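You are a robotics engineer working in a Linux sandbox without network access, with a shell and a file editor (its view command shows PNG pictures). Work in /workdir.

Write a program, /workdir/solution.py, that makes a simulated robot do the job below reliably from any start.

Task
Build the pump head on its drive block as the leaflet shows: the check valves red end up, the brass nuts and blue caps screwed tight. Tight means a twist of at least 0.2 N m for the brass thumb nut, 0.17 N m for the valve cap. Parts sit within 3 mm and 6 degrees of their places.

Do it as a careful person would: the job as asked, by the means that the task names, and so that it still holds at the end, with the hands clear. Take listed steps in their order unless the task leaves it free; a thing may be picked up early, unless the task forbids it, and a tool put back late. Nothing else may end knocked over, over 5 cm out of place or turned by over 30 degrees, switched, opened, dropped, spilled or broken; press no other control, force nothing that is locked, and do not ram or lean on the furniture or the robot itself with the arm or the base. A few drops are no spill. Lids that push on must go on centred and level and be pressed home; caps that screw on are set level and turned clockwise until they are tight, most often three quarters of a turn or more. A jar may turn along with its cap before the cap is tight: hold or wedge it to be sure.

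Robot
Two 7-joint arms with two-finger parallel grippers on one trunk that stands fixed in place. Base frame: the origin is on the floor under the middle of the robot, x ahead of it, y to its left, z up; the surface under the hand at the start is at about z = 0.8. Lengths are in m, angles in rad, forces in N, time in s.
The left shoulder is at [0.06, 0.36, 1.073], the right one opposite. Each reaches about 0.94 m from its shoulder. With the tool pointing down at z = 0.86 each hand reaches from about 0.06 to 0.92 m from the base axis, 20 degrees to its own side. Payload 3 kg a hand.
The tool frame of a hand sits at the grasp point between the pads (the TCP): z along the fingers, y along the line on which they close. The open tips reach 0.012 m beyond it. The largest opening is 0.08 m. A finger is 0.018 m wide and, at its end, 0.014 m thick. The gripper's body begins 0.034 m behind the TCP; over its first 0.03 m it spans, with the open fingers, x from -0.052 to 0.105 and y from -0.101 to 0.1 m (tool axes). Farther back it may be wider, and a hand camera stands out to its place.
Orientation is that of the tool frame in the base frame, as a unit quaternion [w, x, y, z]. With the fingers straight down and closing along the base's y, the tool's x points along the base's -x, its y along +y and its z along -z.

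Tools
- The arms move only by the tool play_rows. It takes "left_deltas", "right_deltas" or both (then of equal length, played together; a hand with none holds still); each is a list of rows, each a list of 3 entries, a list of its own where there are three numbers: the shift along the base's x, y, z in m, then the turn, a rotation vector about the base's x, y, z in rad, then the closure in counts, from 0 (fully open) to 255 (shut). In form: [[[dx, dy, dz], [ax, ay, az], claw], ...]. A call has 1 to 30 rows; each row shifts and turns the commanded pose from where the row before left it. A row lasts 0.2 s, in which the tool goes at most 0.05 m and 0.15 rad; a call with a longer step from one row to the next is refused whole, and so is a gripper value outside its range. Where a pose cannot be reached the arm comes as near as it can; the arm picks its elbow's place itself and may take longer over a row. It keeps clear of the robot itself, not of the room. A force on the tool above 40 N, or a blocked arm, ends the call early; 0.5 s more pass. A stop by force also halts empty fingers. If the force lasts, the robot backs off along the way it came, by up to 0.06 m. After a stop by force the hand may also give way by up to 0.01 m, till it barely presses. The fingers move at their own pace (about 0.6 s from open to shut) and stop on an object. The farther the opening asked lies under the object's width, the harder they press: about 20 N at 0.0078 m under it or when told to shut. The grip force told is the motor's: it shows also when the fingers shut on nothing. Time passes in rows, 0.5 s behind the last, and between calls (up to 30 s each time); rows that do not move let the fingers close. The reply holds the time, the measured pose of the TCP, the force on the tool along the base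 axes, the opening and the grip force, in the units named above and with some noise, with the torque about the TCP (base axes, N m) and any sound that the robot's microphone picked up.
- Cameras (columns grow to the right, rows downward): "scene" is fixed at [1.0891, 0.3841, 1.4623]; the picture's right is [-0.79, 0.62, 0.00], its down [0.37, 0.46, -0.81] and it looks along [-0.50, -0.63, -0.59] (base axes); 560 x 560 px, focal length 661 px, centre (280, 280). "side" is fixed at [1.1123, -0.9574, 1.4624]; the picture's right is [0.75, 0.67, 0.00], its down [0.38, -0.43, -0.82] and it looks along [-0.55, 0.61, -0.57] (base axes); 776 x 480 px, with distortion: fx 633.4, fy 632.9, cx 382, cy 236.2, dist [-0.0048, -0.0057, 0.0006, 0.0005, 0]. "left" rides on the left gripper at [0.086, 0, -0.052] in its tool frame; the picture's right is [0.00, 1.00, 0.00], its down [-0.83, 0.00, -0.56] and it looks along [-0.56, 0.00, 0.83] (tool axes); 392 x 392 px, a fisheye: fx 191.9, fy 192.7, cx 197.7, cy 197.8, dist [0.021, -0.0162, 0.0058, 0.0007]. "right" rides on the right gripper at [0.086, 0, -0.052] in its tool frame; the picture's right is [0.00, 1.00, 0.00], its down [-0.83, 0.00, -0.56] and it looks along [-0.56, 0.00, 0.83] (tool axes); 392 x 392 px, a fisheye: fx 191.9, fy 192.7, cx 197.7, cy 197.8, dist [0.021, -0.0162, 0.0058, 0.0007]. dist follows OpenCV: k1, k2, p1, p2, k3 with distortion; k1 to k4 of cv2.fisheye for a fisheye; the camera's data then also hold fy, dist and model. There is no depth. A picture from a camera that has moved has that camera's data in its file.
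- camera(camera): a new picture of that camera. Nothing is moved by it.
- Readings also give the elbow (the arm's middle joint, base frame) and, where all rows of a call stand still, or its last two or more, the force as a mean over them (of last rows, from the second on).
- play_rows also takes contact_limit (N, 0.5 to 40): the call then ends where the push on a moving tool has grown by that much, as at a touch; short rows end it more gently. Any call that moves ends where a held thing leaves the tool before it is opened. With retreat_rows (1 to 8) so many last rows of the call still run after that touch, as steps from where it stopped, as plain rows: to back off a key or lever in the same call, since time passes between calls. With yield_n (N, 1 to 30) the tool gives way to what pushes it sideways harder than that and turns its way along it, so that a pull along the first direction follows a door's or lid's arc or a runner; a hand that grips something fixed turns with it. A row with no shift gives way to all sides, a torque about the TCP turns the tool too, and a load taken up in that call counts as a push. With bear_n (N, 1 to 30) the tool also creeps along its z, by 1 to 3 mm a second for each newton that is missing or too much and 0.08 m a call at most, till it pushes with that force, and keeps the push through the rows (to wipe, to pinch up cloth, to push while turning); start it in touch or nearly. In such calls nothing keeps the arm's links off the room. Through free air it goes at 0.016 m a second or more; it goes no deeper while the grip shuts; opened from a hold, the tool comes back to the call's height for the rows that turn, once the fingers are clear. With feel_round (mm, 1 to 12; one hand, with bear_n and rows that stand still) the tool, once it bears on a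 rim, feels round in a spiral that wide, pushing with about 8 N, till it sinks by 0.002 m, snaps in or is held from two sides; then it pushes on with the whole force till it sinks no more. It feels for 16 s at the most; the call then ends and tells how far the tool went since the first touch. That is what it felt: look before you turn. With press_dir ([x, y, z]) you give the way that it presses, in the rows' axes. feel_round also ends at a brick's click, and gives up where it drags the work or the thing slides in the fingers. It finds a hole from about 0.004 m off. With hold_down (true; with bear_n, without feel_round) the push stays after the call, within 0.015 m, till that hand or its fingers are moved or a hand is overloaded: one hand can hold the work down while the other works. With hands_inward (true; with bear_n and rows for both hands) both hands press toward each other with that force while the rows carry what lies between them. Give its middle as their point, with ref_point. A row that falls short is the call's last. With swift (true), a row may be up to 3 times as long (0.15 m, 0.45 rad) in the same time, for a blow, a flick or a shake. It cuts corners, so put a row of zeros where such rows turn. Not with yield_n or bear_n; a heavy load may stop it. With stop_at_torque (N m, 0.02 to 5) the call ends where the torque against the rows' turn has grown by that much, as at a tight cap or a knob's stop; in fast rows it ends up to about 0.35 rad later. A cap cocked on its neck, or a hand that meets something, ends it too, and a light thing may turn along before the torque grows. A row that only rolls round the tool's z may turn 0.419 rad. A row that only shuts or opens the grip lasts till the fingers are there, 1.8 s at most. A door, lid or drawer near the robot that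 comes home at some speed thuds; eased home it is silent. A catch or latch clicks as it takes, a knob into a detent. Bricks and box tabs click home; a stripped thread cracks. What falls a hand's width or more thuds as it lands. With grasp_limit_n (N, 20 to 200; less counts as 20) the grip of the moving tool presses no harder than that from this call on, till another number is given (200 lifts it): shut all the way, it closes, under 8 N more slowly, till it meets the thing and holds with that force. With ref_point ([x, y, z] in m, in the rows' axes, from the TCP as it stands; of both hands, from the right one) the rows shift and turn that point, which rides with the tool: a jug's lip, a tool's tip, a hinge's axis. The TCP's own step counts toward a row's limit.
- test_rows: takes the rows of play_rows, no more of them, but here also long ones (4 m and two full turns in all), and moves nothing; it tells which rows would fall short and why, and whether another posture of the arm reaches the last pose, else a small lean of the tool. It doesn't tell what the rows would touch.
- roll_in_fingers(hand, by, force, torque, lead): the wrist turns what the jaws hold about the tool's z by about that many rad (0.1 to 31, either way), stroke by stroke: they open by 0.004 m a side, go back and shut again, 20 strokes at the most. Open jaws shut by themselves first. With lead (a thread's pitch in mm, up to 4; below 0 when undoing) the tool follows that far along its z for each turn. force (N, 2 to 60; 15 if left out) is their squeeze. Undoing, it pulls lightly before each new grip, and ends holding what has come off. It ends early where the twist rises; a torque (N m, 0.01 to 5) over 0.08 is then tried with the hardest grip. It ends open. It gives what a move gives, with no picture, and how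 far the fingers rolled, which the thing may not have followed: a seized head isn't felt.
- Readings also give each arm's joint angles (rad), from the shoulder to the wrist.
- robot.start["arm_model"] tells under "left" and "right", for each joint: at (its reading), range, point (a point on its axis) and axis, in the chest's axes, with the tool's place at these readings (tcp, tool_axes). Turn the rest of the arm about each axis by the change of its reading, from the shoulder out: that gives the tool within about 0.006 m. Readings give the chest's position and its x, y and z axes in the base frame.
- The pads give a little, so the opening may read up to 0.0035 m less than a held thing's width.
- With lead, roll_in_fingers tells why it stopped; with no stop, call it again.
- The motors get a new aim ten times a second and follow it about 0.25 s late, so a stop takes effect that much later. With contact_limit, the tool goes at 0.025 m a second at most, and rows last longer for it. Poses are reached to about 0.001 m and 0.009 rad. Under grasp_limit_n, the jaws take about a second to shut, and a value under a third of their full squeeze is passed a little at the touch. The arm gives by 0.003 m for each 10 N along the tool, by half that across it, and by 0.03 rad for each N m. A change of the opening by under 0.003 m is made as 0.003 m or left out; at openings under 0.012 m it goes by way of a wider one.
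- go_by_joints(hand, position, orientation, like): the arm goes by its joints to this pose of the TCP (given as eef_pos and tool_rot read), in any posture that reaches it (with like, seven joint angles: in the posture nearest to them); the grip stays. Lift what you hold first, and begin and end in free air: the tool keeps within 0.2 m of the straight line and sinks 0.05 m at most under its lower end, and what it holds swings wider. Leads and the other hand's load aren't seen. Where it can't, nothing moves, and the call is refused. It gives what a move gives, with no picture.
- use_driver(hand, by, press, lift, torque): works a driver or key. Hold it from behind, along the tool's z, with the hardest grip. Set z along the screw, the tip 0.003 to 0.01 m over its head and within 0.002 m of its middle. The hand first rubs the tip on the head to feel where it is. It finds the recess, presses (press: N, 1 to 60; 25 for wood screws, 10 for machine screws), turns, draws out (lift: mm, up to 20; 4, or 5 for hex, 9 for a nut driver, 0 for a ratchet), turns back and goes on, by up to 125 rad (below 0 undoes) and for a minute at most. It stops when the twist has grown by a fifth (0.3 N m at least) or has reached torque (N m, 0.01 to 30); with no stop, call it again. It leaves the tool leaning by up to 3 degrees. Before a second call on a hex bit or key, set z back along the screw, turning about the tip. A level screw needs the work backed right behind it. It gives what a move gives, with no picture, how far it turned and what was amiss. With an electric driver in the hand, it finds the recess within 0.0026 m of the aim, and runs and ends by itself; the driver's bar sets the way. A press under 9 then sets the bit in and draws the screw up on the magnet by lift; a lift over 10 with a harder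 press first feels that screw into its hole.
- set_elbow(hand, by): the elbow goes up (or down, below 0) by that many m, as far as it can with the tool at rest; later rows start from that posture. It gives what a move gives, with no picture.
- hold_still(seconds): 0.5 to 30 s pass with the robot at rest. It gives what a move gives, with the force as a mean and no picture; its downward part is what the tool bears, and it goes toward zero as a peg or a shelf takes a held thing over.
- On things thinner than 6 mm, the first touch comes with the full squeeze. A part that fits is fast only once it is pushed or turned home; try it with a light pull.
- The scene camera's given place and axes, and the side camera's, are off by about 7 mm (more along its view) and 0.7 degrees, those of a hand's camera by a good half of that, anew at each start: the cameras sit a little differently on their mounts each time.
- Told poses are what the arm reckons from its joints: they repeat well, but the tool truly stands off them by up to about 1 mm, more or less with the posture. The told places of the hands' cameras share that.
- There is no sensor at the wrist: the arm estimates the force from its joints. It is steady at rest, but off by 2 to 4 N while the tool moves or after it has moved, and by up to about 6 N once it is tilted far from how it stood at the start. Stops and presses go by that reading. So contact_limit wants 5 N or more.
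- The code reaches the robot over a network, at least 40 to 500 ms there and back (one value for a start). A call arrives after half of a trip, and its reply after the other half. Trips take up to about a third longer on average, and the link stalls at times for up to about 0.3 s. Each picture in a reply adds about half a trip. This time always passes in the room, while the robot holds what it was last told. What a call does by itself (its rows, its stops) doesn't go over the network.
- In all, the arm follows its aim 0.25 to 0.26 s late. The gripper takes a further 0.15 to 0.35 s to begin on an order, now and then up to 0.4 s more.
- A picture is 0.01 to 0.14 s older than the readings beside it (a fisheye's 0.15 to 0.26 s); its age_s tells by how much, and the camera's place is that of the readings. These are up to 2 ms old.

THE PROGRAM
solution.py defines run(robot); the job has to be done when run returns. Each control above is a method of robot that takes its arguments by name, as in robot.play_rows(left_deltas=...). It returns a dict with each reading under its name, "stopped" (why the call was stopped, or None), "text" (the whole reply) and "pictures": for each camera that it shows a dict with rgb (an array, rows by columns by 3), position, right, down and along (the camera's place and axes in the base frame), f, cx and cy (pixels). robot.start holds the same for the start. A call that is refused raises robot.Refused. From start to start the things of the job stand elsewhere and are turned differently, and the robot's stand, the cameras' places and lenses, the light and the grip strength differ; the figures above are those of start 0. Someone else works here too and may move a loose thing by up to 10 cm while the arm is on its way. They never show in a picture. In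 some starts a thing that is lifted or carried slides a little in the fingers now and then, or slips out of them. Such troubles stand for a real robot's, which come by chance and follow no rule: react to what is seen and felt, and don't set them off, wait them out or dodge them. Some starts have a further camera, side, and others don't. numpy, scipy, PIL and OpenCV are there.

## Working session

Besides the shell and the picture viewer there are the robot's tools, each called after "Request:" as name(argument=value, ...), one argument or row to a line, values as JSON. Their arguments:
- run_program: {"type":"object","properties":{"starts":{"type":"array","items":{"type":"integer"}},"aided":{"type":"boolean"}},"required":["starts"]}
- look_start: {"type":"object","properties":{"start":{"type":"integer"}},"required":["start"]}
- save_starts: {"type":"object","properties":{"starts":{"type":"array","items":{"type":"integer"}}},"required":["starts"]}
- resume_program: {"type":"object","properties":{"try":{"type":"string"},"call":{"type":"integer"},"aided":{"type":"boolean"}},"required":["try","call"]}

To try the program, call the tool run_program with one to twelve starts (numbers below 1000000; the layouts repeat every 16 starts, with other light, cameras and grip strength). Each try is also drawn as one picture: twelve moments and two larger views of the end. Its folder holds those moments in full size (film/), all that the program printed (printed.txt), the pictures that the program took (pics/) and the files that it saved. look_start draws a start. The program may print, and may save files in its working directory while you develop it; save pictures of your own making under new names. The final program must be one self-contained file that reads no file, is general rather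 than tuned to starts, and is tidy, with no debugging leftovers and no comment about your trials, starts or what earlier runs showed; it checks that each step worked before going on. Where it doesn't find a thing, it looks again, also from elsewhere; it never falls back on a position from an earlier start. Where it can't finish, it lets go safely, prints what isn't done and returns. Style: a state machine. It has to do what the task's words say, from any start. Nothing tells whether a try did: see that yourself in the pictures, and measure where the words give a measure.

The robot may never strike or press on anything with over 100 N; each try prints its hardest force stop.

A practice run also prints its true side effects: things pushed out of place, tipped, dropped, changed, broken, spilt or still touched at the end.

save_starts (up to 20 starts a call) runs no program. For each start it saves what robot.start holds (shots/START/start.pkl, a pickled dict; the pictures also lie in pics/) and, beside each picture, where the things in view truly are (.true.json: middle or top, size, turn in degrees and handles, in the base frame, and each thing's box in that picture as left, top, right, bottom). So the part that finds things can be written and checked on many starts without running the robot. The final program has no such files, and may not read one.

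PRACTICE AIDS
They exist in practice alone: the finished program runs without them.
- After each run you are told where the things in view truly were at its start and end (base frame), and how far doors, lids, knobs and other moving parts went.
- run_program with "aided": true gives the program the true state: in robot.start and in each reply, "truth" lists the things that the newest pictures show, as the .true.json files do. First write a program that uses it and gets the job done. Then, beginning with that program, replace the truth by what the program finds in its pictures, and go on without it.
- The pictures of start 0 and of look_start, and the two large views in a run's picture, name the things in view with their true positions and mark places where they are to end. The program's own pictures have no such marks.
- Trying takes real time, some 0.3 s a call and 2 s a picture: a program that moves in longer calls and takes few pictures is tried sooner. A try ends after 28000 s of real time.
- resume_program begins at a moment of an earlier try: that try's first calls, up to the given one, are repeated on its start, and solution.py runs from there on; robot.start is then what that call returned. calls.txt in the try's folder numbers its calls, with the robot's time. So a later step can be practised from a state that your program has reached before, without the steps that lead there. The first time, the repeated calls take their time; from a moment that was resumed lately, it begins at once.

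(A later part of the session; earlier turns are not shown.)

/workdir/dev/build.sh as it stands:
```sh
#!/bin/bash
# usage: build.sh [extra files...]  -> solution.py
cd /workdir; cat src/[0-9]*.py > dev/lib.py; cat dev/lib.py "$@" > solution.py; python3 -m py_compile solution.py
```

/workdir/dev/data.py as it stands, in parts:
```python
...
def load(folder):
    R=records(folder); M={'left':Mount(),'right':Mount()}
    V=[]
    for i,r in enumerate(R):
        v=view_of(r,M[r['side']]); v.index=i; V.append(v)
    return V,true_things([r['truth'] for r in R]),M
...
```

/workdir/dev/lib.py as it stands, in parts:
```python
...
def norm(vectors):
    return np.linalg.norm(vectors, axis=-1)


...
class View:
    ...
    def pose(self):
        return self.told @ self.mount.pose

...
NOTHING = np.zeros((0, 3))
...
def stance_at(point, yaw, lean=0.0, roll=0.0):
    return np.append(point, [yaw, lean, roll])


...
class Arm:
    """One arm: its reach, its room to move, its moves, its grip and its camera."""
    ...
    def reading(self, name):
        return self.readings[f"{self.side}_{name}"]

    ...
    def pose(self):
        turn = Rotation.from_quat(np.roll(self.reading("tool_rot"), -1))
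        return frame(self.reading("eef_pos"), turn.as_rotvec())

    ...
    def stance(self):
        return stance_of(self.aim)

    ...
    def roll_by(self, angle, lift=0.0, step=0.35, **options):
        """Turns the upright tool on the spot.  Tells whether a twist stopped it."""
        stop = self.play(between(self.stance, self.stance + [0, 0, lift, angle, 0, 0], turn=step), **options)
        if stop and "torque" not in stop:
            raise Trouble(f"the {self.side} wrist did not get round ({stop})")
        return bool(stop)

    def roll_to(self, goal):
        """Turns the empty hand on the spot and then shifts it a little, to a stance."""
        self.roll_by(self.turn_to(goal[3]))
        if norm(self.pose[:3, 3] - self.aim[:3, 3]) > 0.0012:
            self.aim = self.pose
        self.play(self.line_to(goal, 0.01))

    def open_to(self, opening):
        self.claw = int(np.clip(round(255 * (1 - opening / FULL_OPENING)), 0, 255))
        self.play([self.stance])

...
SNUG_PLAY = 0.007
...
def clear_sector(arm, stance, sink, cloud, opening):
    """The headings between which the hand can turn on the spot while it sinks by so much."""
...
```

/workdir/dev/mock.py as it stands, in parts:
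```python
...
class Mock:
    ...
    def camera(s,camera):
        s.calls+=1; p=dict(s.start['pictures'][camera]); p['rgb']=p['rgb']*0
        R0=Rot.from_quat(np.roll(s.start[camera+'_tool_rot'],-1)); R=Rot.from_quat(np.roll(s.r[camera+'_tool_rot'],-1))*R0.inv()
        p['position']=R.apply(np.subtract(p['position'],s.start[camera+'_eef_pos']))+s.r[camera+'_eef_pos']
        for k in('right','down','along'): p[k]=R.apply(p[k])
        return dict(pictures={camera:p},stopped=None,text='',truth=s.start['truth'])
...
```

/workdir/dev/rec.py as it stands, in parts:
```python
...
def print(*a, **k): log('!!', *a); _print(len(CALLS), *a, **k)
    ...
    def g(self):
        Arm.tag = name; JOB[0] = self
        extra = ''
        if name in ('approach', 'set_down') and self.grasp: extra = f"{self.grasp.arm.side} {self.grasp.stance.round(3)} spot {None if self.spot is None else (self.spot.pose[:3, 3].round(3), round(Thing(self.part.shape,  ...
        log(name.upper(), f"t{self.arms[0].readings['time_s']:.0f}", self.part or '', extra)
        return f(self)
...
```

```bash
cd /workdir; cat runs/036_start119/printed.txt; python - <<'EOF'
L=[l.split() for l in open('/workdir/runs/036_start119/calls.txt')]
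print(len(L))
s=''.join({'play_rows':'p','test_rows':'t','camera':'C','set_elbow':'e'}.get(l[3],'?') for l in L)
for i in range(0,len(s),100): print(i+1,L[i][1],s[i:i+100])
EOF
```

```text
screw: the right wrist did not get round (stopped in row 7 (right hand): the held thing left the tool; the commanded pose is now the measured one)
done: all parts are seated, and the nuts and caps took their twist
1575
1 2.3 ptpptptpCtpCtpCtpCtptpCtpCtpCtpCtppCtpCtpCtpCtppCtpCtptpppCtpppCtppCtppCtppCtpCtpCtpCtpCtpCtpCtppppC
101 162.4 tpCtpCtpptpCtpCtppCtpCtpCtpCtpCtpCtpppCtpCtpCppppppCppCtpCtpCtpCpppCpppptpCtpCtpCtpCtpCtpCppppCppCtp
201 309.3 CtpCtpCpppppCpppptpCtpCtpCtpCtpCtpCpppppCppCtpCtpCtpCppCpppptpCtpCtpCtpCtpCtpCpppppppCppCtpCtpCtpCpp
301 439.3 pCpppptpCtpCtpCtpCtpCtpCpppppppCppCtpCtpCtpCppppCpppptpCtpCtpCtpCtpCtpCpppppCppCtpCtpCtpCppppCpppptp
401 564.0 CtpCtpCtpCtpCtpCppppCppCtpCtpCtpCpppCppppptpCtpCtpCppppppppppppppppppppppppppppppppppppppppppppppppp
501 717.6 ppppppppppppppppppppppppppppppppppppppppppppppppppppppppppppppppppppppppppppppppppppppppppppppptpCtp
601 870.9 CtpCtpCtpCtpCppppCppCtpCtpCtpCppCppppptpCtpCtpCppppppppppppppppppppppppppppppppppppppppppppppppppppp
701 1024.2 pppppppppppppppppppppppppppppppppppppppppppppppppppppppppppppppppppppppppppppppppppppppppppppppppppp
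801 1170.1 pppppppppppppppppppppppppppppppptpCtpCtpCtpCtpCpptppCtpCtpCppppppppppppppppppppppppppppppppppppppppp
901 1316.9 pppppptpCtpCtpCtpCtpCtpCpppppCppCtpCtpCtpCpppppCpppptpCtpCtpCtpCtpCtpCptpppppppptpppppCtpppCtpCptppC
1001 1505.3 tpCtpCppppppCppCtppppppptppCtpCtpCpppppppCppCtpCtpCtpCppCpppppptpCtpCtpCtpCtpCtpCpppppppCppCtpCtpCtp
1101 1632.7 CpppCppppptpCtpCtpCppppppppppppppppppppppppppppppppppppppppppppppppppppppppppppppppppppppppppppppppp
1201 1790.4 ppppppppppppppppppppppppppppppppppppppppppptpCtpCtpCtppCtpCtpCppppppCppCtpCtpCtpCpppppCppppptpCtpCtp
1301 1923.9 Cppppppppppppppppppppppppppppppppppppppppppppppppppppppppppppppppppppppppppppppppppppppppppppppppppp
1401 2085.4 ppppppppppppppppppppppppppppppppppppppppppppppppppppppppppppptpCtpCtpCtppCtpCtpCppppppCppCtpCtpCtpCp
1501 2229.2 pppCpppptpCtpCtpCpppppppppppppptpCtpCtpCtpCtpCtpCptppppppptpppppCtpCtpCptpp
```

View /workdir/runs/036_start119/film.png

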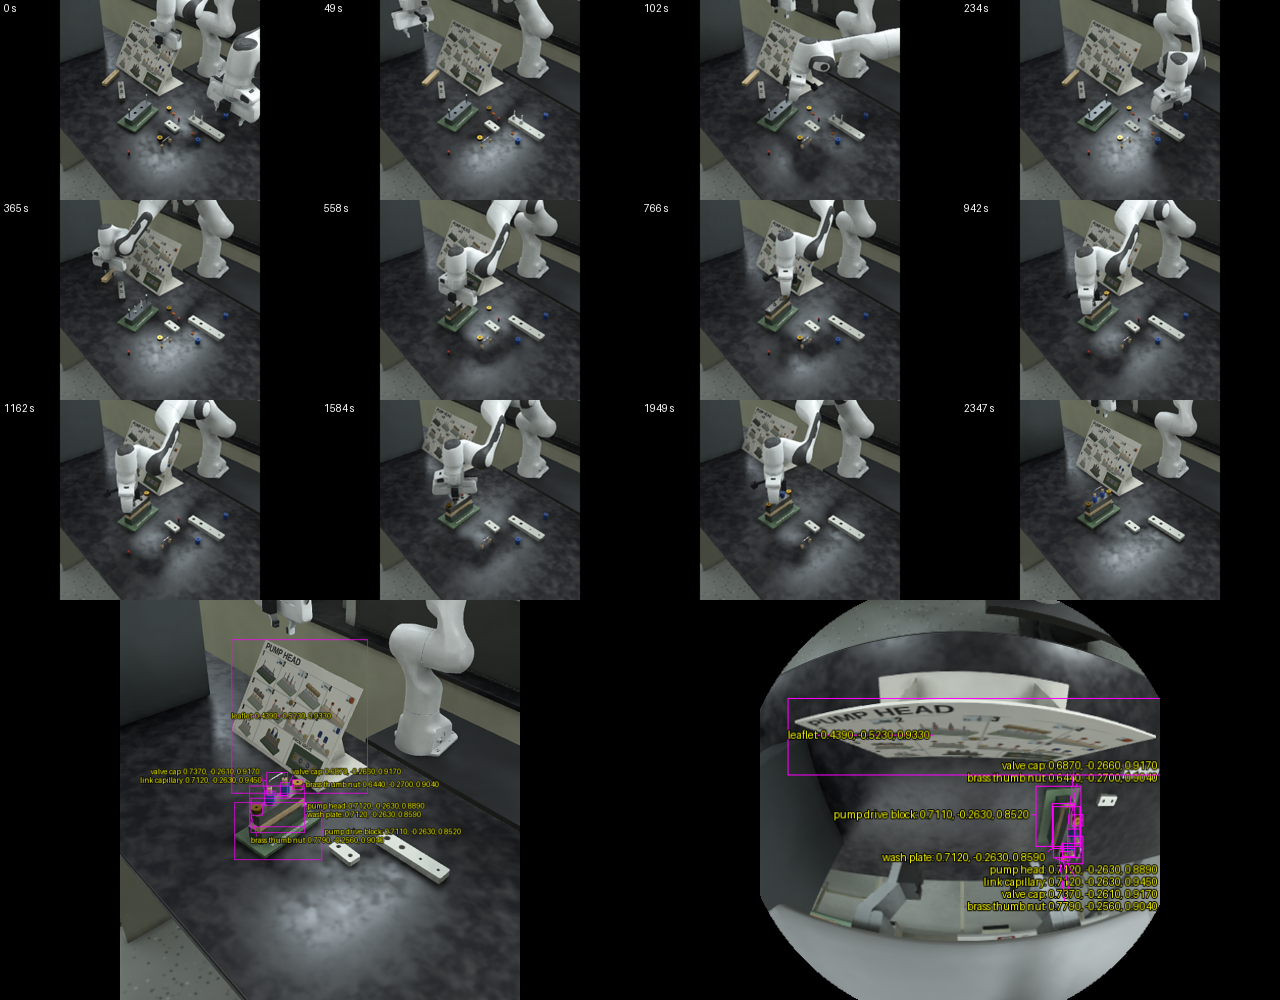

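```bash
cd /workdir; ls runs/036_start119/film; python - <<'EOF'
import cv2,glob,numpy as np
F=sorted(glob.glob('/workdir/runs/036_start119/film/*.png'))
ims=[cv2.resize(cv2.imread(f)[60:400,100:440],None,fx=1.5,fy=1.5) for f in F[6:9]]
cv2.imwrite('/workdir/v/a.png',np.hstack(ims))
EOF
sed -n 640,835p runs/036_start119/calls.txt | awk '{printf "%s:%.1f ", $1, $2-p; p=$2}'
```

```text
00_0s.png
01_49s.png
02_102s.png
03_234s.png
04_365s.png
05_558s.png
06_766s.png
07_942s.png
08_1162s.png
09_1584s.png
10_1949s.png
11_2347s.png
640:920.0 641:0.3 642:0.5 643:1.8 644:0.3 645:0.5 646:1.8 647:0.3 648:2.5 649:2.5 650:1.8 651:1.4 652:2.6 653:1.7 654:2.6 655:1.0 656:1.3 657:2.6 658:1.2 659:2.7 660:1.0 661:1.2 662:2.7 663:1.4 664:2.5 665:1.0 666:1.4 667:2.6 668:1.7 669:2.5 670:1.1 671:1.3 672:2.6 673:1.4 674:2.6 675:1.0 676:1.2 677:2.6 678:1.8 679:2.6 680:1.1 681:1.3 682:2.6 683:1.7 684:2.6 685:1.0 686:1.3 687:2.6 688:1.4 689:2.6 690:1.0 691:1.2 692:2.6 693:1.4 694:2.5 695:1.0 696:1.4 697:2.6 698:1.7 699:2.6 700:1.0 701:1.4 702:2.6 703:1.7 704:2.5 705:1.0 706:1.5 707:2.6 708:1.7 709:2.6 710:1.0 711:1.3 712:2.6 713:1.8 714:2.6 715:1.0 716:1.4 717:2.6 718:1.4 719:2.6 720:1.0 721:1.4 722:1.2 723:1.3 724:1.7 725:1.2 726:1.0 727:1.2 728:1.0 729:1.2 730:1.2 731:1.2 732:1.0 733:1.0 734:1.0 735:1.0 736:1.0 737:1.0 738:1.0 739:2.2 740:1.4 741:0.9 742:1.1 743:0.9 744:1.1 745:1.2 746:1.4 747:1.2 748:1.0 749:1.0 750:1.1 751:1.0 752:0.9 753:1.0 754:1.0 755:4.4 756:1.6 757:1.4 758:1.6 759:1.2 760:1.4 761:2.5 762:1.4 763:2.6 764:1.0 765:1.4 766:2.6 767:1.7 768:2.6 769:1.0 770:1.2 771:2.7 772:1.3 773:2.6 774:1.0 775:1.4 776:2.6 777:1.4 778:2.6 779:1.0 780:1.4 781:1.2 782:1.4 783:1.7 784:1.2 785:0.9 786:1.2 787:1.0 788:1.1 789:1.0 790:1.0 791:1.0 792:1.0 793:1.0 794:0.9 795:1.0 796:1.0 797:1.8 798:1.4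 799:1.0 800:1.0 801:1.0 802:1.0 803:1.1 804:1.2 805:1.2 806:1.0 807:1.0 808:1.0 809:0.9 810:1.0 811:1.0 812:1.0 813:1.0 814:4.4 815:1.6 816:1.4 817:1.8 818:1.2 819:1.4 820:2.6 821:2.2 822:2.6 823:1.0 824:1.4 825:2.6 826:2.1 827:2.7 828:1.0 829:1.3 830:2.6 831:2.0 832:1.8 833:0.3 834:3.5 835:0.3 
```

View /workdir/v/a.png

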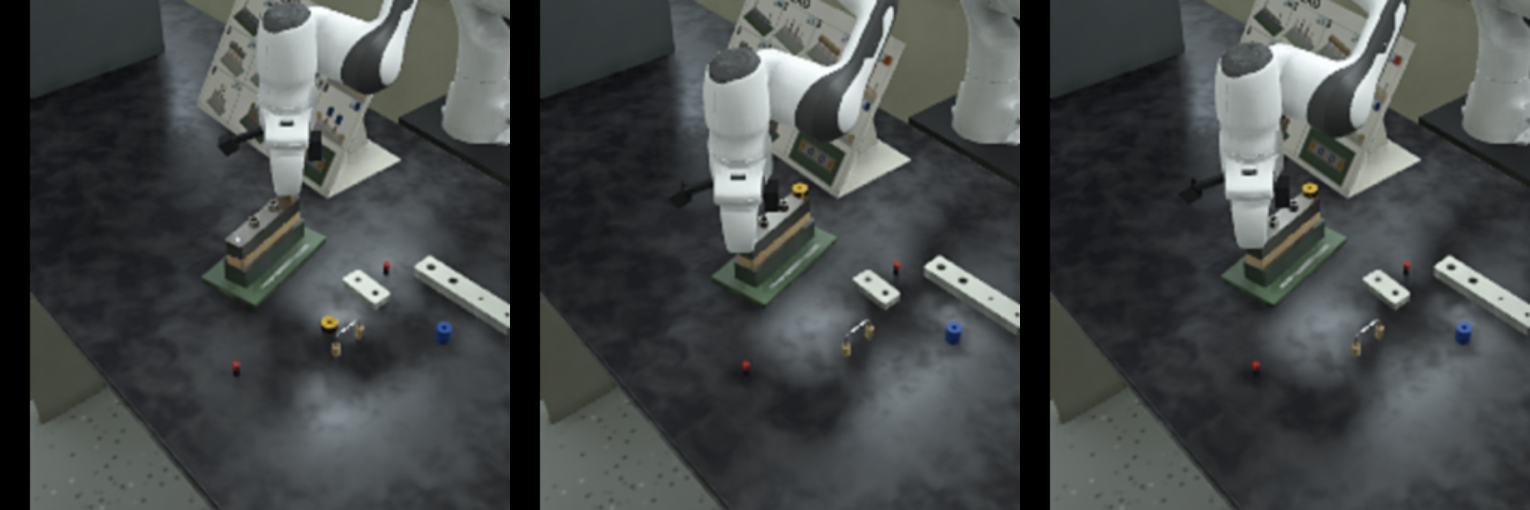

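```bash
cd /workdir; cat > /tmp/probe.py <<'EOF'
def run(robot):
    print(robot.start.get('text'))
    r = robot.camera(camera='scene')
    for t in r.get('truth') or []:
        if any(k in t['name'] for k in ('block', 'nut', 'head')): print(t['name'], t['centre'], t['yaw'], t['tilt'], t['foot_top_z'])
    r = robot.camera(camera='right')
EOF
cp /tmp/probe.py solution.py
```

```text
(no output)
```

Request:
resume_program(
  try="036_start119",
  call=815,
  aided=true,
)

```text
start 119: the program ran to its end; ended at 1190 s after 2 calls; force stops 0; side effects: none; picture: runs/037_start119/film.png
truly, at the start (base frame, m): pump drive block middle [0.727, -0.25, 0.852], turned -166.0 degrees; wash plate middle [0.639, -0.625, 0.809], turned -154.0 degrees; pump head middle [0.676, -0.466, 0.821], turned 58.0 degrees; piston middle [0.543, -0.051, 0.839], turned 93.0 degrees; piston seal middle [0.609, 0.004, 0.804], turned 15.0 degrees; check valve middle [0.595, -0.101, 0.812], turned 44.0 degrees; piston middle [0.541, -0.006, 0.839], turned 93.0 degrees; piston seal middle [0.58, -0.154, 0.804], turned -80.0 degrees; check valve middle [0.906, -0.088, 0.812], turned 130.0 degrees; link capillary middle [0.751, -0.024, 0.823], turned 4.0 degrees; brass thumb nut middle [0.573, -0.194, 0.808], turned -108.0 degrees; valve cap middle [0.401, 0.033, 0.813], turned 47.0 degrees; brass thumb nut middle [0.748, -0.068, 0.808], turned 147.0 degrees; valve cap middle [0.632, 0.057, 0.813], turned -30.0 degrees; leaflet middle [0.44, -0.523, 0.933], turned 90.0 degrees; piston holder middle [0.539, 0.024, 0.81], turned 93.0 degrees
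truly, at the end (base frame, m): pump drive block middle [0.726, -0.251, 0.852], turned -166.0 degrees; wash plate middle [0.727, -0.251, 0.859], turned -166.0 degrees; pump head middle [0.727, -0.251, 0.889], turned 14.0 degrees; piston middle [0.702, -0.257, 0.859], turned 73.0 degrees; piston seal middle [0.751, -0.245, 0.872], turned -1.0 degrees; check valve middle [0.595, -0.101, 0.812], turned 44.0 degrees; piston middle [0.751, -0.245, 0.859], turned 73.0 degrees; piston seal middle [0.702, -0.256, 0.872], turned -81.0 degrees; check valve middle [0.906, -0.088, 0.812], turned 130.0 degrees; link capillary middle [0.751, -0.024, 0.823], turned 4.0 degrees; brass thumb nut middle [0.66, -0.267, 0.904], turned 178.0 degrees; valve cap middle [0.401, 0.033, 0.813], turned 47.0 degrees; brass thumb nut middle [0.792, -0.235, 0.904], turned 88.0 degrees; valve cap middle [0.632, 0.057, 0.813], turned -30.0 degrees; check valve holder middle [0.65, -0.09, 0.807], turned 90.0 degrees; piston holder middle [0.539, 0.024, 0.81], turned 93.0 degrees
time_s: 1188.5
left_eef_pos: [0.4592, 0.5504, 1.1807]
left_tool_rot: [0.001, 0.001, 1.0, 0.003]
left_force: [-1.0, -1.0, -1.2]
left_mean force: [-0.8, -1.0, -1.07]
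left_ft_torque: [0.0, -0.29, -0.01]
left_grip_width: 0.08
left_gripper_force: 0.1
left_joint angles: [-0.442, -0.375, -0.002, 2.182, -0.005, 1.33, -0.445]
left_elbow: [0.025, 0.343, 1.397]
right_eef_pos: [0.791, -0.2344, 0.9318]
right_tool_rot: [0.0, -0.586, 0.811, -0.003]
right_force: [1.7, -0.4, 2.3]
right_mean force: [1.81, -0.56, 1.95]
right_ft_torque: [-0.09, 0.19, -0.03]
right_grip_width: 0.0157
right_gripper_force: 0.1
right_joint angles: [0.185, 0.75, -0.019, 1.312, 0.009, 1.075, -1.084]
right_elbow: [0.3322, -0.3108, 1.2479]
right joints allow a turn about the tool's z of: [3.491, -2.793]
chest position: [-0.0002, -0.0, 1.073]
chest axes: [[1.0, 0.0, 0.0], [0.0, 1.0, 0.0], [0.0, 0.0, 1.0]]
pump drive block [0.726, -0.251, 0.852] -166.0 0 [0.8, 0.905]
pump head [0.727, -0.251, 0.889] 14.0 0 [0.868, 0.91]
brass thumb nut [0.66, -0.267, 0.904] 178.0 0 [0.896, 0.913]
brass thumb nut [0.792, -0.235, 0.904] 88.0 0 [0.896, 0.913]
```

```bash
cd /workdir; cat > /tmp/probe2.py <<'EOF'
def run(robot):
    arm = Arm(robot, 'right', dict(robot.start)); arm.claw = round(255 * (1 - 0.016 / 0.08))
    def show(tag, pic=True):
        s = ''
        if pic:
            r = robot.camera(camera='scene')
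            s = [(t['centre'], t['yaw']) for t in r.get('truth') or [] if 'block' in t['name'] or 'nut' in t['name'] and t['centre'][0] > .72]
        print(tag, arm.stance.round(4), (arm.pose[:3, 3] * 1e3).round(1), arm.opening, arm.reading('gripper_force'), arm.reading('force'), arm.reading('ft_torque'), s)
    seated = np.array([0.791, -0.2344, 0.912])
    low, high = clear_sector(arm, stance_at(seated, arm.stance[3]), 0, NOTHING, 0.03)
    print(low, high)
    for k in range(6):
        arm.open_to(0.0256 + SNUG_PLAY)
        arm.roll_to(stance_at(seated, high)); show('over', False)
        arm.open_to(0); show('shut')
        try: arm.roll_by(-(high - low))
        except Trouble as e: print(e); show('!!'); break
        show('rolled')
EOF
dev/build.sh /tmp/probe2.py
```

```text
(no output)
```

Request:
resume_program(
  try="036_start119",
  call=815,
  aided=true,
)

```text
start 119: the program ran to its end; ended at 1239 s after 35 calls; force stops 0; side effects: none; picture: runs/038_start119/film.png
truly, at the start (base frame, m): pump drive block middle [0.727, -0.25, 0.852], turned -166.0 degrees; wash plate middle [0.639, -0.625, 0.809], turned -154.0 degrees; pump head middle [0.676, -0.466, 0.821], turned 58.0 degrees; piston middle [0.543, -0.051, 0.839], turned 93.0 degrees; piston seal middle [0.609, 0.004, 0.804], turned 15.0 degrees; check valve middle [0.595, -0.101, 0.812], turned 44.0 degrees; piston middle [0.541, -0.006, 0.839], turned 93.0 degrees; piston seal middle [0.58, -0.154, 0.804], turned -80.0 degrees; check valve middle [0.906, -0.088, 0.812], turned 130.0 degrees; link capillary middle [0.751, -0.024, 0.823], turned 4.0 degrees; brass thumb nut middle [0.573, -0.194, 0.808], turned -108.0 degrees; valve cap middle [0.401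, 0.033, 0.813], turned 47.0 degrees; brass thumb nut middle [0.748, -0.068, 0.808], turned 147.0 degrees; valve cap middle [0.632, 0.057, 0.813], turned -30.0 degrees; leaflet middle [0.44, -0.523, 0.933], turned 90.0 degrees; piston holder middle [0.539, 0.024, 0.81], turned 93.0 degrees
truly, at the end (base frame, m): pump drive block middle [0.714, -0.26, 0.852], turned -171.0 degrees; wash plate middle [0.715, -0.26, 0.859], turned -171.0 degrees; pump head middle [0.715, -0.261, 0.889], turned 9.0 degrees; check valve middle [0.595, -0.101, 0.812], turned 44.0 degrees; check valve middle [0.906, -0.088, 0.812], turned 130.0 degrees; link capillary middle [0.751, -0.024, 0.823], turned 4.0 degrees; brass thumb nut middle [0.647, -0.27, 0.904], turned 173.0 degrees; valve cap middle [0.401, 0.033, 0.813], turned 47.0 degrees; brass thumb nut middle [0.781, -0.25, 0.904], turned 82.0 degrees; valve cap middle [0.632, 0.057, 0.813], turned -30.0 degrees; check valve holder middle [0.65, -0.09, 0.807], turned 90.0 degrees; piston holder middle [0.539, 0.024, 0.81], turned 93.0 degrees
0.13, 0.21, -0.27] [([0.726, -0.251, 0.852], -167.0), ([0.792, -0.235, 0.904], 88.0)]
rolled [ 0.791  -0.2344  0.912   2.5971 -0.      0.    ] [ 791.3 -234.5  912.7] 0.0254 45.2 [1.1, 0.3, 0.1] [-0.33, 0.24, 0.35] [([0.726, -0.251, 0.852], -167.0), ([0.792, -0.235, 0.904], 87.0)]
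over [ 0.791  -0.2344  0.912  -0.6861 -0.      0.    ] [ 791.3 -234.3  912.6] 0.0322 0.1 [3.2, -0.1, 1.8] [-0.14, 0.28, -0.04] 
shut [ 0.791  -0.2344  0.912  -0.6861 -0.      0.    ] [ 791.3 -234.3  912.5] 0.0251 45.2 [3.7, 0.4, 2.4] [-0.33, 0.51, -0.09] [([0.726, -0.251, 0.852], -167.0), ([0.792, -0.235, 0.904], 87.0)]
rolled [ 0.791  -0.2344  0.912   2.5971 -0.      0.    ] [ 791.2 -234.6  912.8] 0.0254 44.5 [1.8, -2.1, 2.5] [-0.06, 0.17, 0.36] [([0.726, -0.251, 0.852], -167.0), ([0.792, -0.235, 0.904], 87.0)]
over [ 0.791  -0.2344  0.912  -0.6861 -0.      0.    ] [ 791.2 -234.6  912.5] 0.0322 0.1 [2.2, -0.4, 0.1] [-0.2, 0.1, -0.1] 
shut [ 0.791  -0.2344  0.912  -0.6861 -0.      0.    ] [ 791.3 -234.5  912.5] 0.0251 44.5 [3.1, 0.0, 0.8] [0.0, -0.03, 0.03] [([0.726, -0.251, 0.852], -167.0), ([0.792, -0.236, 0.904], 87.0)]
rolled [ 0.791  -0.2344  0.912   2.5971 -0.      0.    ] [ 791.4 -237.   913. ] 0.0252 44.8 [1.9, -6.5, 2.3] [0.03, 0.2, 0.32] [([0.726, -0.252, 0.852], -168.0), ([0.792, -0.238, 0.904], 86.0)]
over [ 0.791  -0.2344  0.912  -0.6861 -0.      0.    ] [ 791.2 -234.3  912.7] 0.0322 0.1 [1.1, -1.4, 0.9] [0.01, 0.09, -0.09] 
shut [ 0.791  -0.2344  0.912  -0.6861 -0.      0.    ] [ 790.5 -235.8  912.6] 0.0252 45.1 [-3.0, -2.8, 3.7] [-0.41, 0.39, -0.2] [([0.726, -0.252, 0.852], -168.0), ([0.792, -0.238, 0.904], 86.0)]
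rolled [ 0.791  -0.2344  0.912   2.5971 -0.      0.    ] [ 792.  -239.6  912.9] 0.0254 45.2 [2.9, -10.9, 2.1] [0.25, 0.42, 0.42] [([0.725, -0.253, 0.852], -168.0), ([0.792, -0.24, 0.904], 85.0)]
over [ 0.791  -0.2344  0.912  -0.6861 -0.      0.    ] [ 791.6 -234.9  912.3] 0.0325 1.3 [3.1, -3.8, -1.3] [0.08, 0.44, -0.12] 
shut [ 0.791  -0.2344  0.912  -0.6861 -0.      0.    ] [ 789.6 -237.   912.2] 0.0252 45.2 [-3.4, -7.4, 0.5] [0.36, 0.15, -0.05] [([0.726, -0.254, 0.852], -168.0), ([0.792, -0.24, 0.904], 85.0)]
the right wrist did not get round (stopped in row 6 (right hand): the held thing left the tool; the commanded pose is now the measured one)
!! [ 7.9430e-01 -2.3180e-01  9.1350e-01 -2.3449e+00 -6.3000e-03  5.0000e-04] [ 794.3 -231.8  913.5] 0.0 30.9 [1.7, -1.3, 1.7] [0.12, 0.21, -0.06] [([0.714, -0.26, 0.852], -171.0), ([0.781, -0.25, 0.904], 82.0)]
```

```bash
cd /workdir; export OMP_NUM_THREADS=1; cat > /tmp/t4.py <<'EOF'
import pickle,glob,numpy as np,collections
np.set_printoptions(precision=1,suppress=True,linewidth=200)
allv=[];rows=[]
for f in sorted(glob.glob('/workdir/runs/0[23]*_start*/calls.pkl')):
    if f.split('/')[-2]<'028': continue
    C=pickle.load(open(f,'rb')); seq=[];cur=[]
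    for c in C:
        if c['tag']!='screw':
            if cur: seq.append(cur); cur=[]
            continue
        d=c['args'].get(c['side']+'_deltas')
        if d and d[0][2]==255 and abs(d[0][1][2])>0.05:
            cur.append(1e3*np.linalg.norm((c['pose']-c['aim'])[:2,3]))
    for s in seq:
        allv+=s
        if max(s)>1.6: print(f.split('/')[-2],np.array(s))
print(len(allv),np.percentile(allv,[50,90,95,99,100]))
EOF
timeout 500 python /tmp/t4.py
```

```text
028_start42 [0.6 0.7 0.8 0.6 1.6 2.5 1.4 1.4 1.4 0.9 1.4 0.5 0.4]
029_start51 [1.6 1.6 1.7 0.8 0.4 0.5 1.1 1.1 0.3 0.6 0.7 0.5 0.9 0.5]
029_start55 [0.8 0.9 2.1]
029_start56 [1.1 0.7 2. ]
029_start57 [0.7 0.9 1.6]
029_start57 [1.4 1.6 1.7 1.7 0.5 0.7 1.  0.8 0.5 0.2 0.3 0.3 0.4 0.5]
029_start57 [1.4 1.3 1.6 1.6 0.4 0.6 0.6 0.7]
029_start57 [1.7 0.7 1.4 0.7 1.  0.4 0.6 0.6]
029_start59 [2.  2.1 2.  1.  1.9 1.6 1.9 1.3 2.3 2.3 1.  1.4 1.  1. ]
029_start59 [0.8 1.6]
029_start59 [1.3 1.  1.9 1.4 1.1 0.6 0.1 0.2 0.4]
029_start60 [1.3 1.3 1.9 2.  1.4 1.7 1.1 0.9 1.  1.3 1.1 1.  1.6 1.2 0.8]
029_start60 [1.8 1.1 2.  1.4 1.3 1.2 0.8 1.1 0.6 0.8 0.9 0.5 0.5]
029_start61 [2.1 1.4 1.9 1.4 1.7 1.6 1.4 1.3 1.9 2.  1.5 1.2 0.8 0.9]
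029_start61 [1.8 0.7]
029_start61 [2.  1.3 0.7 1.4 0.7 0.5 0.9 0.9 0.4 0.3 0.4 0.5 0.1 0.6]
029_start61 [2.7 2.3 2.1 1.7 2.1 0.9 0.4 1.2]
029_start62 [2.6 2.3 2.1 1.9 2.1 2.  2.4 2.  2.4 2.4 1.6 1.9 1.  0.9 0.8]
029_start62 [1.4 1.6]
029_start62 [1.6 1.7 1.8 1.9 2.  1.7 0.7 1.1]
029_start63 [2.3 2.  2.2 1.  1.4 1.2 1.5 1.6 1.9 1.6 1.8 2.  1.1]
029_start63 [0.6 0.9 0.5 0.9 1.6 1.  0.7 0.6 0.9 1.  1.1 1.  0.4 0.5]
033_start64 [1.9 0.7]
033_start64 [0.7 0.6 0.5 0.7 1.2 0.7 0.7 0.7 0.6 1.  0.7 1.7 0.1 0.3]
033_start64 [0.5 0.3 0.5 1.3 1.6 0.2 0.8 0.4]
033_start65 [1.1 1.1 1.7 1.4 1.1 0.8 0.5]
033_start66 [1.1 1.  1.  0.9 0.7 1.1 0.8 1.  1.  0.8 0.9 1.  1.7 0.7]
033_start66 [1.8 0.5]
033_start67 [1.  0.6 0.5 0.3 0.9 0.8 0.6 0.4 0.5 1.7 1.8 1.  0.4]
033_start68 [1.  1.2 1.1 0.7 1.1 1.6 1.5 1.3 2.  1.5 1.5 1.3 1.5 1.3 1.4]
033_start68 [1.4 1.4 1.4 2.1]
033_start68 [1.4 2.1 2.9 2.5 2.4 2.8 3.2 2.9 2.4 2.4 3.  2.8 0.7 1.2]
033_start68 [0.9 0.9 1.9]
033_start68 [2.6 1.8 1.9 1.6 1.7 0.9 0.9 1. ]
033_start68 [1.9 2.  1.6 2.3 2.5 0.9 0.4 2. ]
033_start68 [0.5 0.7 1.6]
033_start70 [0.6 0.4 0.4 0.3 0.5 1.4 1.  1.  1.2 1.4 1.3 1.9 0.4 1.1]
033_start71 [1.5 1.8 1.4 1.3 1.4 0.8 1.3 1.4 1.4 1.3 1.3 1.3 0.2 0.4 1.1]
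033_start71 [1.3 1.8 2.1]
033_start71 [1.5 1.7 1.9 1.1 1.3 1.7 0.6 0.4]
033_start71 [1.6 1.6 1.3 2.1 2.7 2.1 0.5 0.9]
033_start72 [1.4 1.5 2.6]
033_start76 [1.4 1.1 2.  1.7 1.2 1.6 1.7 1.5 0.9 1.3 0.6 0.5 0.8]
033_start76 [0.8 1.  1.6 1.5 1.3 0.9 0.9 0.3]
033_start79 [1.5 1.6 1.5 1.6 1.9 1.5 0.4 2.1 1.9 0.7 1.  2.2 0.8]
034_start91 [1.1 1.2 1.3 1.6 1.5 2.3 2.1 2.5 2.3 2.3 3.  2.7 2.8 2.6 2.9 2.8 2.4 3.1 2.3 2.3 1.7 2.2 1.4 2.2 1.5 2.3 2.  1.8 0.2 0.8 0.9]
034_start91 [0.7 3.2]
1383 [0.7 1.6 2.  2.7 3.2]
```

```bash
cd /workdir; export OMP_NUM_THREADS=1; cat > /tmp/t5.py <<'EOF'
import pickle,glob,numpy as np
np.set_printoptions(precision=2,suppress=True,linewidth=220)
for f in sorted(glob.glob('/workdir/runs/03*_start*/calls.pkl'))[:16]:
    C=pickle.load(open(f,'rb')); seq=[];cur=[];g=[]
    for c in C:
        if c['tag']!='screw':
            if cur: seq.append(cur); cur=[]
            continue
        d=c['args'].get(c['side']+'_deltas')
        if d and d[0][2]==255 and abs(d[0][1][2])>0.05:
            cur.append(c['reply'][c['side']+'_ft_torque'][2]); g.append(c['reply'][c['side']+'_gripper_force'])
    if g: print(f.split('/')[-2],round(np.mean(g)),' | '.join(' '.join(f'{100*v:.0f}' for v in s[-4:]) for s in seq))
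EOF
timeout 500 python /tmp/t5.py
sed -i "s/arm.open_to(0); show('shut')/arm.claw = 255; arm.play([arm.stance], grasp_limit_n=20); show('shut', False)/; s/range(6)/range(8)/" /tmp/probe2.py; dev/build.sh /tmp/probe2.py
```

```text
033_start64 20 -6 -12 2 10 | 21 29 | 18 -19 38 30 | 32 31 | 19 16 31 16 | 37 39 | 2 -1 15 28 | 31 9
033_start65 31 14 4 3 23 | 26 12 | 17 8 6 5 | 46 41 | 16 1 32 17 | 1 13 | 11 10 23 29 | 22 -5
033_start66 26 2 -8 -24 -10 | -20 -9 | -6 -15 -5 20 | -1 -17 | -8 -1 2 9 | -11 2 | -15 -12 17 4 | 6 -14
033_start67 26 -8 -14 -13 16 | 0 23 | -5 4 | 23 -8 -3 28 | -3 13 | -7 10 14 15 | 27 22 | -12 -12 17 17 | -1 -1
033_start68 36 0 24 25 1 | 29 33 40 38 | -3 6 9 12 | 18 21 41 | 5 36 | 10 13 13 19 | 17 21 30 | -12 16 30 7 | 46 30 -4
033_start69 26 7 -16 32 25 | 4 20 16 | -8 -7 -4 1 | -7 8 1 | 13 -4 -13 21 | -12 16 | 2 25 -6 6 | -1 22
033_start70 42 10 -3 8 37 | 17 24 6 | 7 4 40 35 | 44 8 54 | 13 43 27 39 | 35 21 | 10 33 36 18 | 36 28
033_start71 43 -5 19 13 38 | 41 39 22 | 3 22 15 42 | 28 22 37 | 16 33 22 40 | 27 48 | 2 30 32 55 | 42 41
033_start72 25 0 8 33 9 | 23 39 25 | 13 10 26 12 | -13 12 0 | 5 31 24 8 | 4 3 | 17 16 0 | 0 13 22 13 | 28 34 11
033_start73 43 -7 5 11 20 | 10 40 | -21 2 36 | 3 -4 34 | 2 5 4 -7 | 12 -2 | 5 19 | 25 26 -2 | -1 18 29 22 | 17 41 | -8 18 26 -5 | 13 8
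033_start76 44 -9 0 -3 18 | 11 17 | -4 -9 -4 -10 | 11 9 28 | 0 41 30 44 | 26 4 | 46 1 | -6 33 46 28 | 34 30 22
033_start79 21 2 6 0 28 | 21 15 | 9 11 9 -4 | 17 10 | 1 18 20 31 | 8 28 | 18 20 | 10 26 5 -3 | 22 33
034_start91 32 23 16 31 -2 | 6 5 | -1 20 15 20 | 27 36 | -7 15 20 38 | 38 18 | 31 10 23 33 | 22 15
```

Request:
resume_program(
  try="036_start119",
  call=815,
  aided=true,
)

```text
start 119: the program ran to its end; ended at 1267 s after 48 calls; force stops 0; side effects: pump nut1 is still touched; picture: runs/039_start119/film.png
truly, at the start (base frame, m): pump drive block middle [0.727, -0.25, 0.852], turned -166.0 degrees; wash plate middle [0.639, -0.625, 0.809], turned -154.0 degrees; pump head middle [0.676, -0.466, 0.821], turned 58.0 degrees; piston middle [0.543, -0.051, 0.839], turned 93.0 degrees; piston seal middle [0.609, 0.004, 0.804], turned 15.0 degrees; check valve middle [0.595, -0.101, 0.812], turned 44.0 degrees; piston middle [0.541, -0.006, 0.839], turned 93.0 degrees; piston seal middle [0.58, -0.154, 0.804], turned -80.0 degrees; check valve middle [0.906, -0.088, 0.812], turned 130.0 degrees; link capillary middle [0.751, -0.024, 0.823], turned 4.0 degrees; brass thumb nut middle [0.573, -0.194, 0.808], turned -108.0 degrees; valve cap middle [0.401, 0.033, 0.813], turned 47.0 degrees; brass thumb nut middle [0.748, -0.068, 0.808], turned 147.0 degrees; valve cap middle [0.632, 0.057, 0.813], turned -30.0 degrees; leaflet middle [0.44, -0.523, 0.933], turned 90.0 degrees; piston holder middle [0.539, 0.024, 0.81], turned 93.0 degrees
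truly, at the end (base frame, m): pump drive block middle [0.726, -0.252, 0.852], turned -168.0 degrees; wash plate middle [0.726, -0.252, 0.859], turned -168.0 degrees; pump head middle [0.726, -0.253, 0.889], turned 12.0 degrees; check valve middle [0.595, -0.101, 0.812], turned 44.0 degrees; check valve middle [0.906, -0.088, 0.812], turned 130.0 degrees; link capillary middle [0.751, -0.024, 0.823], turned 4.0 degrees; brass thumb nut middle [0.659, -0.267, 0.904], turned 177.0 degrees; valve cap middle [0.401, 0.033, 0.813], turned 47.0 degrees; brass thumb nut middle [0.792, -0.238, 0.904], turned 86.0 degrees; valve cap middle [0.632, 0.057, 0.813], turned -30.0 degrees; check valve holder middle [0.65, -0.09, 0.807], turned 90.0 degrees; piston holder middle [0.539, 0.024, 0.81], turned 93.0 degrees; leaflet middle [0.44, -0.523, 0.933], turned 90.0 degrees
0255 17.3 [0.9, -0.6, 2.0] [-0.2, 0.24, -0.12] 
rolled [ 0.791  -0.2344  0.912   2.5971 -0.      0.    ] [ 791.8 -235.4  913. ] 0.0256 19.8 [3.6, -3.7, 2.6] [-0.12, 0.43, 0.22] [([0.726, -0.251, 0.852], -167.0), ([0.792, -0.236, 0.904], 87.0)]
over [ 0.791  -0.2344  0.912  -0.6861 -0.      0.    ] [ 791.4 -234.2  912.2] 0.0326 0.2 [3.4, 0.9, 2.6] [-0.3, 0.29, 0.01] 
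shut [ 0.791  -0.2344  0.912  -0.6861 -0.      0.    ] [ 791.  -234.9  912. ] 0.0254 17.7 [1.4, 0.3, 2.7] [-0.38, 0.32, -0.05] 
rolled [ 0.791  -0.2344  0.912   2.5971 -0.      0.    ] [ 791.4 -236.1  913. ] 0.0256 19.9 [-0.4, -1.2, 4.3] [-0.22, 0.29, -0.01] [([0.726, -0.252, 0.852], -167.0), ([0.792, -0.237, 0.904], 87.0)]
over [ 0.791  -0.2344  0.912  -0.6861  0.      0.    ] [ 790.5 -234.6  911.6] 0.0326 0.0 [1.9, 0.8, 0.5] [-0.16, 0.13, 0.0] 
shut [ 0.791  -0.2344  0.912  -0.6861  0.      0.    ] [ 790.3 -234.8  911.6] 0.0254 17.1 [2.3, 0.8, 1.1] [-0.25, 0.35, -0.05] 
rolled [ 0.791  -0.2344  0.912   2.5971  0.      0.    ] [ 790.4 -235.8  912. ] 0.0257 20.3 [2.0, -1.7, 0.7] [-0.02, 0.23, -0.06] [([0.726, -0.252, 0.852], -167.0), ([0.792, -0.237, 0.904], 87.0)]
over [ 0.791  -0.2344  0.912  -0.6861 -0.      0.    ] [ 790.8 -234.8  911.6] 0.0326 0.1 [1.1, -1.4, 1.2] [-0.05, 0.07, 0.01] 
shut [ 0.791  -0.2344  0.912  -0.6861 -0.      0.    ] [ 790.4 -235.3  911.6] 0.0254 17.5 [2.0, -0.2, 1.9] [-0.07, -0.02, 0.06] 
rolled [ 0.791  -0.2344  0.912   2.5971 -0.      0.    ] [ 790.4 -236.5  912.3] 0.0257 20.0 [3.0, -4.1, 1.4] [-0.14, 0.25, 0.08] [([0.726, -0.252, 0.852], -168.0), ([0.792, -0.238, 0.904], 86.0)]
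over [ 0.791  -0.2344  0.912  -0.6861 -0.      0.    ] [ 791.  -234.8  912.3] 0.0326 0.0 [1.8, -1.2, 1.2] [0.0, 0.11, -0.04] 
shut [ 0.791  -0.2344  0.912  -0.6861 -0.      0.    ] [ 790.5 -236.1  912.4] 0.0255 16.6 [-1.3, -2.4, 3.1] [0.14, 0.11, -0.03] 
rolled [ 0.791  -0.2344  0.912   2.5971 -0.      0.    ] [ 791.2 -237.2  913.1] 0.0256 19.9 [1.6, -6.1, 3.3] [-0.05, 0.33, 0.14] [([0.726, -0.252, 0.852], -168.0), ([0.792, -0.238, 0.904], 86.0)]
over [ 0.791  -0.2344  0.912  -0.6861 -0.      0.    ] [ 790.8 -234.6  912.4] 0.0326 0.0 [1.2, -1.5, -0.4] [0.17, 0.17, -0.01] 
shut [ 0.791  -0.2344  0.912  -0.6861 -0.      0.    ] [ 789.9 -235.9  912.3] 0.0255 16.9 [-3.6, -3.0, 1.4] [0.04, 0.17, -0.02] 
rolled [ 0.791  -0.2344  0.912   2.5971 -0.      0.    ] [ 791.6 -237.3  913.2] 0.0257 19.5 [0.6, -4.5, 2.1] [-0.2, 0.05, 0.01] [([0.726, -0.252, 0.852], -168.0), ([0.792, -0.238, 0.904], 86.0)]
```

```bash
cd /workdir; cat runs/039_start119/printed.txt | cut -c1-220; awk '{printf "%s:%.1f ", $1, $2-p; p=$2}' runs/039_start119/calls.txt | tail -c 400
```

```text
-3.6860803580135686 -0.6860803580135686
over [ 0.791  -0.2344  0.912  -0.6861 -0.      0.    ] [ 791.2 -234.1  912.1] 0.0328 0.1 [2.1, -2.3, 0.9] [0.01, 0.2, -0.09] 
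shut [ 0.791  -0.2344  0.912  -0.6861 -0.      0.    ] [ 791.7 -234.   912.3] 0.0254 17.1 [3.6, 0.0, 2.1] [-0.02, 0.1, -0.06] 
rolled [ 0.791  -0.2344  0.912   2.5971 -0.      0.    ] [ 791.1 -234.1  913. ] 0.0257 20.4 [-0.4, -0.7, 4.2] [-0.08, 0.28, 0.04] [([0.726, -0.251, 0.852], -167.0), ([0.792, -0.235, 0.904], 88.0)]
over [ 0.791  -0.2344  0.912  -0.6861 -0.      0.    ] [ 791.4 -234.8  912.2] 0.0326 0.1 [3.2, 0.5, 1.3] [-0.27, 0.3, -0.03] 
shut [ 0.791  -0.2344  0.912  -0.6861 -0.      0.    ] [ 791.7 -234.5  912.1] 0.0254 16.7 [2.6, 0.8, 1.4] [-0.33, 0.1, -0.01] 
rolled [ 0.791  -0.2344  0.912   2.5971 -0.      0.    ] [ 791.7 -235.3  913. ] 0.0257 20.0 [5.1, -4.3, 1.9] [0.01, 0.16, 0.12] [([0.726, -0.251, 0.852], -167.0), ([0.792, -0.236, 0.904], 87.0)]
over [ 0.791  -0.2344  0.912  -0.6861 -0.      0.    ] [ 791.5 -234.3  912.9] 0.0326 0.0 [1.4, -0.2, 2.0] [-0.12, 0.1, -0.12] 
shut [ 0.791  -0.2344  0.912  -0.6861 -0.      0.    ] [ 791.2 -234.6  912.9] 0.0255 17.3 [0.9, -0.6, 2.0] [-0.2, 0.24, -0.12] 
rolled [ 0.791  -0.2344  0.912   2.5971 -0.      0.    ] [ 791.8 -235.4  913. ] 0.0256 19.8 [3.6, -3.7, 2.6] [-0.12, 0.43, 0.22] [([0.726, -0.251, 0.852], -167.0), ([0.792, -0.236, 0.904], 87.0)]
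over [ 0.791  -0.2344  0.912  -0.6861 -0.      0.    ] [ 791.4 -234.2  912.2] 0.0326 0.2 [3.4, 0.9, 2.6] [-0.3, 0.29, 0.01] 
shut [ 0.791  -0.2344  0.912  -0.6861 -0.      0.    ] [ 791.  -234.9  912. ] 0.0254 17.7 [1.4, 0.3, 2.7] [-0.38, 0.32, -0.05] 
rolled [ 0.791  -0.2344  0.912   2.5971 -0.      0.    ] [ 791.4 -236.1  913. ] 0.0256 19.9 [-0.4, -1.2, 4.3] [-0.22, 0.29, -0.01] [([0.726, -0.252, 0.852], -167.0), ([0.792, -0.237, 0.904], 87.0)]
over [ 0.791  -0.2344  0.912  -0.6861  0.      0.    ] [ 790.5 -234.6  911.6] 0.0326 0.0 [1.9, 0.8, 0.5] [-0.16, 0.13, 0.0] 
shut [ 0.791  -0.2344  0.912  -0.6861  0.      0.    ] [ 790.3 -234.8  911.6] 0.0254 17.1 [2.3, 0.8, 1.1] [-0.25, 0.35, -0.05] 
rolled [ 0.791  -0.2344  0.912   2.5971  0.      0.    ] [ 790.4 -235.8  912. ] 0.0257 20.3 [2.0, -1.7, 0.7] [-0.02, 0.23, -0.06] [([0.726, -0.252, 0.852], -167.0), ([0.792, -0.237, 0.904], 87.0)]
over [ 0.791  -0.2344  0.912  -0.6861 -0.      0.    ] [ 790.8 -234.8  911.6] 0.0326 0.1 [1.1, -1.4, 1.2] [-0.05, 0.07, 0.01] 
shut [ 0.791  -0.2344  0.912  -0.6861 -0.      0.    ] [ 790.4 -235.3  911.6] 0.0254 17.5 [2.0, -0.2, 1.9] [-0.07, -0.02, 0.06] 
rolled [ 0.791  -0.2344  0.912   2.5971 -0.      0.    ] [ 790.4 -236.5  912.3] 0.0257 20.0 [3.0, -4.1, 1.4] [-0.14, 0.25, 0.08] [([0.726, -0.252, 0.852], -168.0), ([0.792, -0.238, 0.904], 86.0)]
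over [ 0.791  -0.2344  0.912  -0.6861 -0.      0.    ] [ 791.  -234.8  912.3] 0.0326 0.0 [1.8, -1.2, 1.2] [0.0, 0.11, -0.04] 
shut [ 0.791  -0.2344  0.912  -0.6861 -0.      0.    ] [ 790.5 -236.1  912.4] 0.0255 16.6 [-1.3, -2.4, 3.1] [0.14, 0.11, -0.03] 
rolled [ 0.791  -0.2344  0.912   2.5971 -0.      0.    ] [ 791.2 -237.2  913.1] 0.0256 19.9 [1.6, -6.1, 3.3] [-0.05, 0.33, 0.14] [([0.726, -0.252, 0.852], -168.0), ([0.792, -0.238, 0.904], 86.0)]
over [ 0.791  -0.2344  0.912  -0.6861 -0.      0.    ] [ 790.8 -234.6  912.4] 0.0326 0.0 [1.2, -1.5, -0.4] [0.17, 0.17, -0.01] 
shut [ 0.791  -0.2344  0.912  -0.6861 -0.      0.    ] [ 789.9 -235.9  912.3] 0.0255 16.9 [-3.6, -3.0, 1.4] [0.04, 0.17, -0.02] 
rolled [ 0.791  -0.2344  0.912   2.5971 -0.      0.    ] [ 791.6 -237.3  913.2] 0.0257 19.5 [0.6, -4.5, 2.1] [-0.2, 0.05, 0.01] [([0.726, -0.252, 0.852], -168.0), ([0.792, -0.238, 0.904], 86.0)]
814:4.4 815:1.6 816:1.4 817:1.6 818:1.2 819:1.8 820:2.6 821:0.3 822:1.8 823:2.6 824:1.0 825:1.6 826:2.5 827:0.3 828:1.9 829:2.6 830:1.0 831:1.5 832:2.8 833:0.3 834:1.5 835:2.6 836:1.0 837:1.6 838:3.1 839:0.2 840:1.5 841:2.7 842:1.0 843:1.8 844:2.6 845:0.3 846:1.5 847:2.8 848:1.0 849:1.6 850:2.6 851:0.3 852:1.5 853:2.6 854:1.0 855:1.6 856:2.6 857:0.4 858:2.2 859:2.6 860:1.1 861:1.6 862:2.5 863:0.3 
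```

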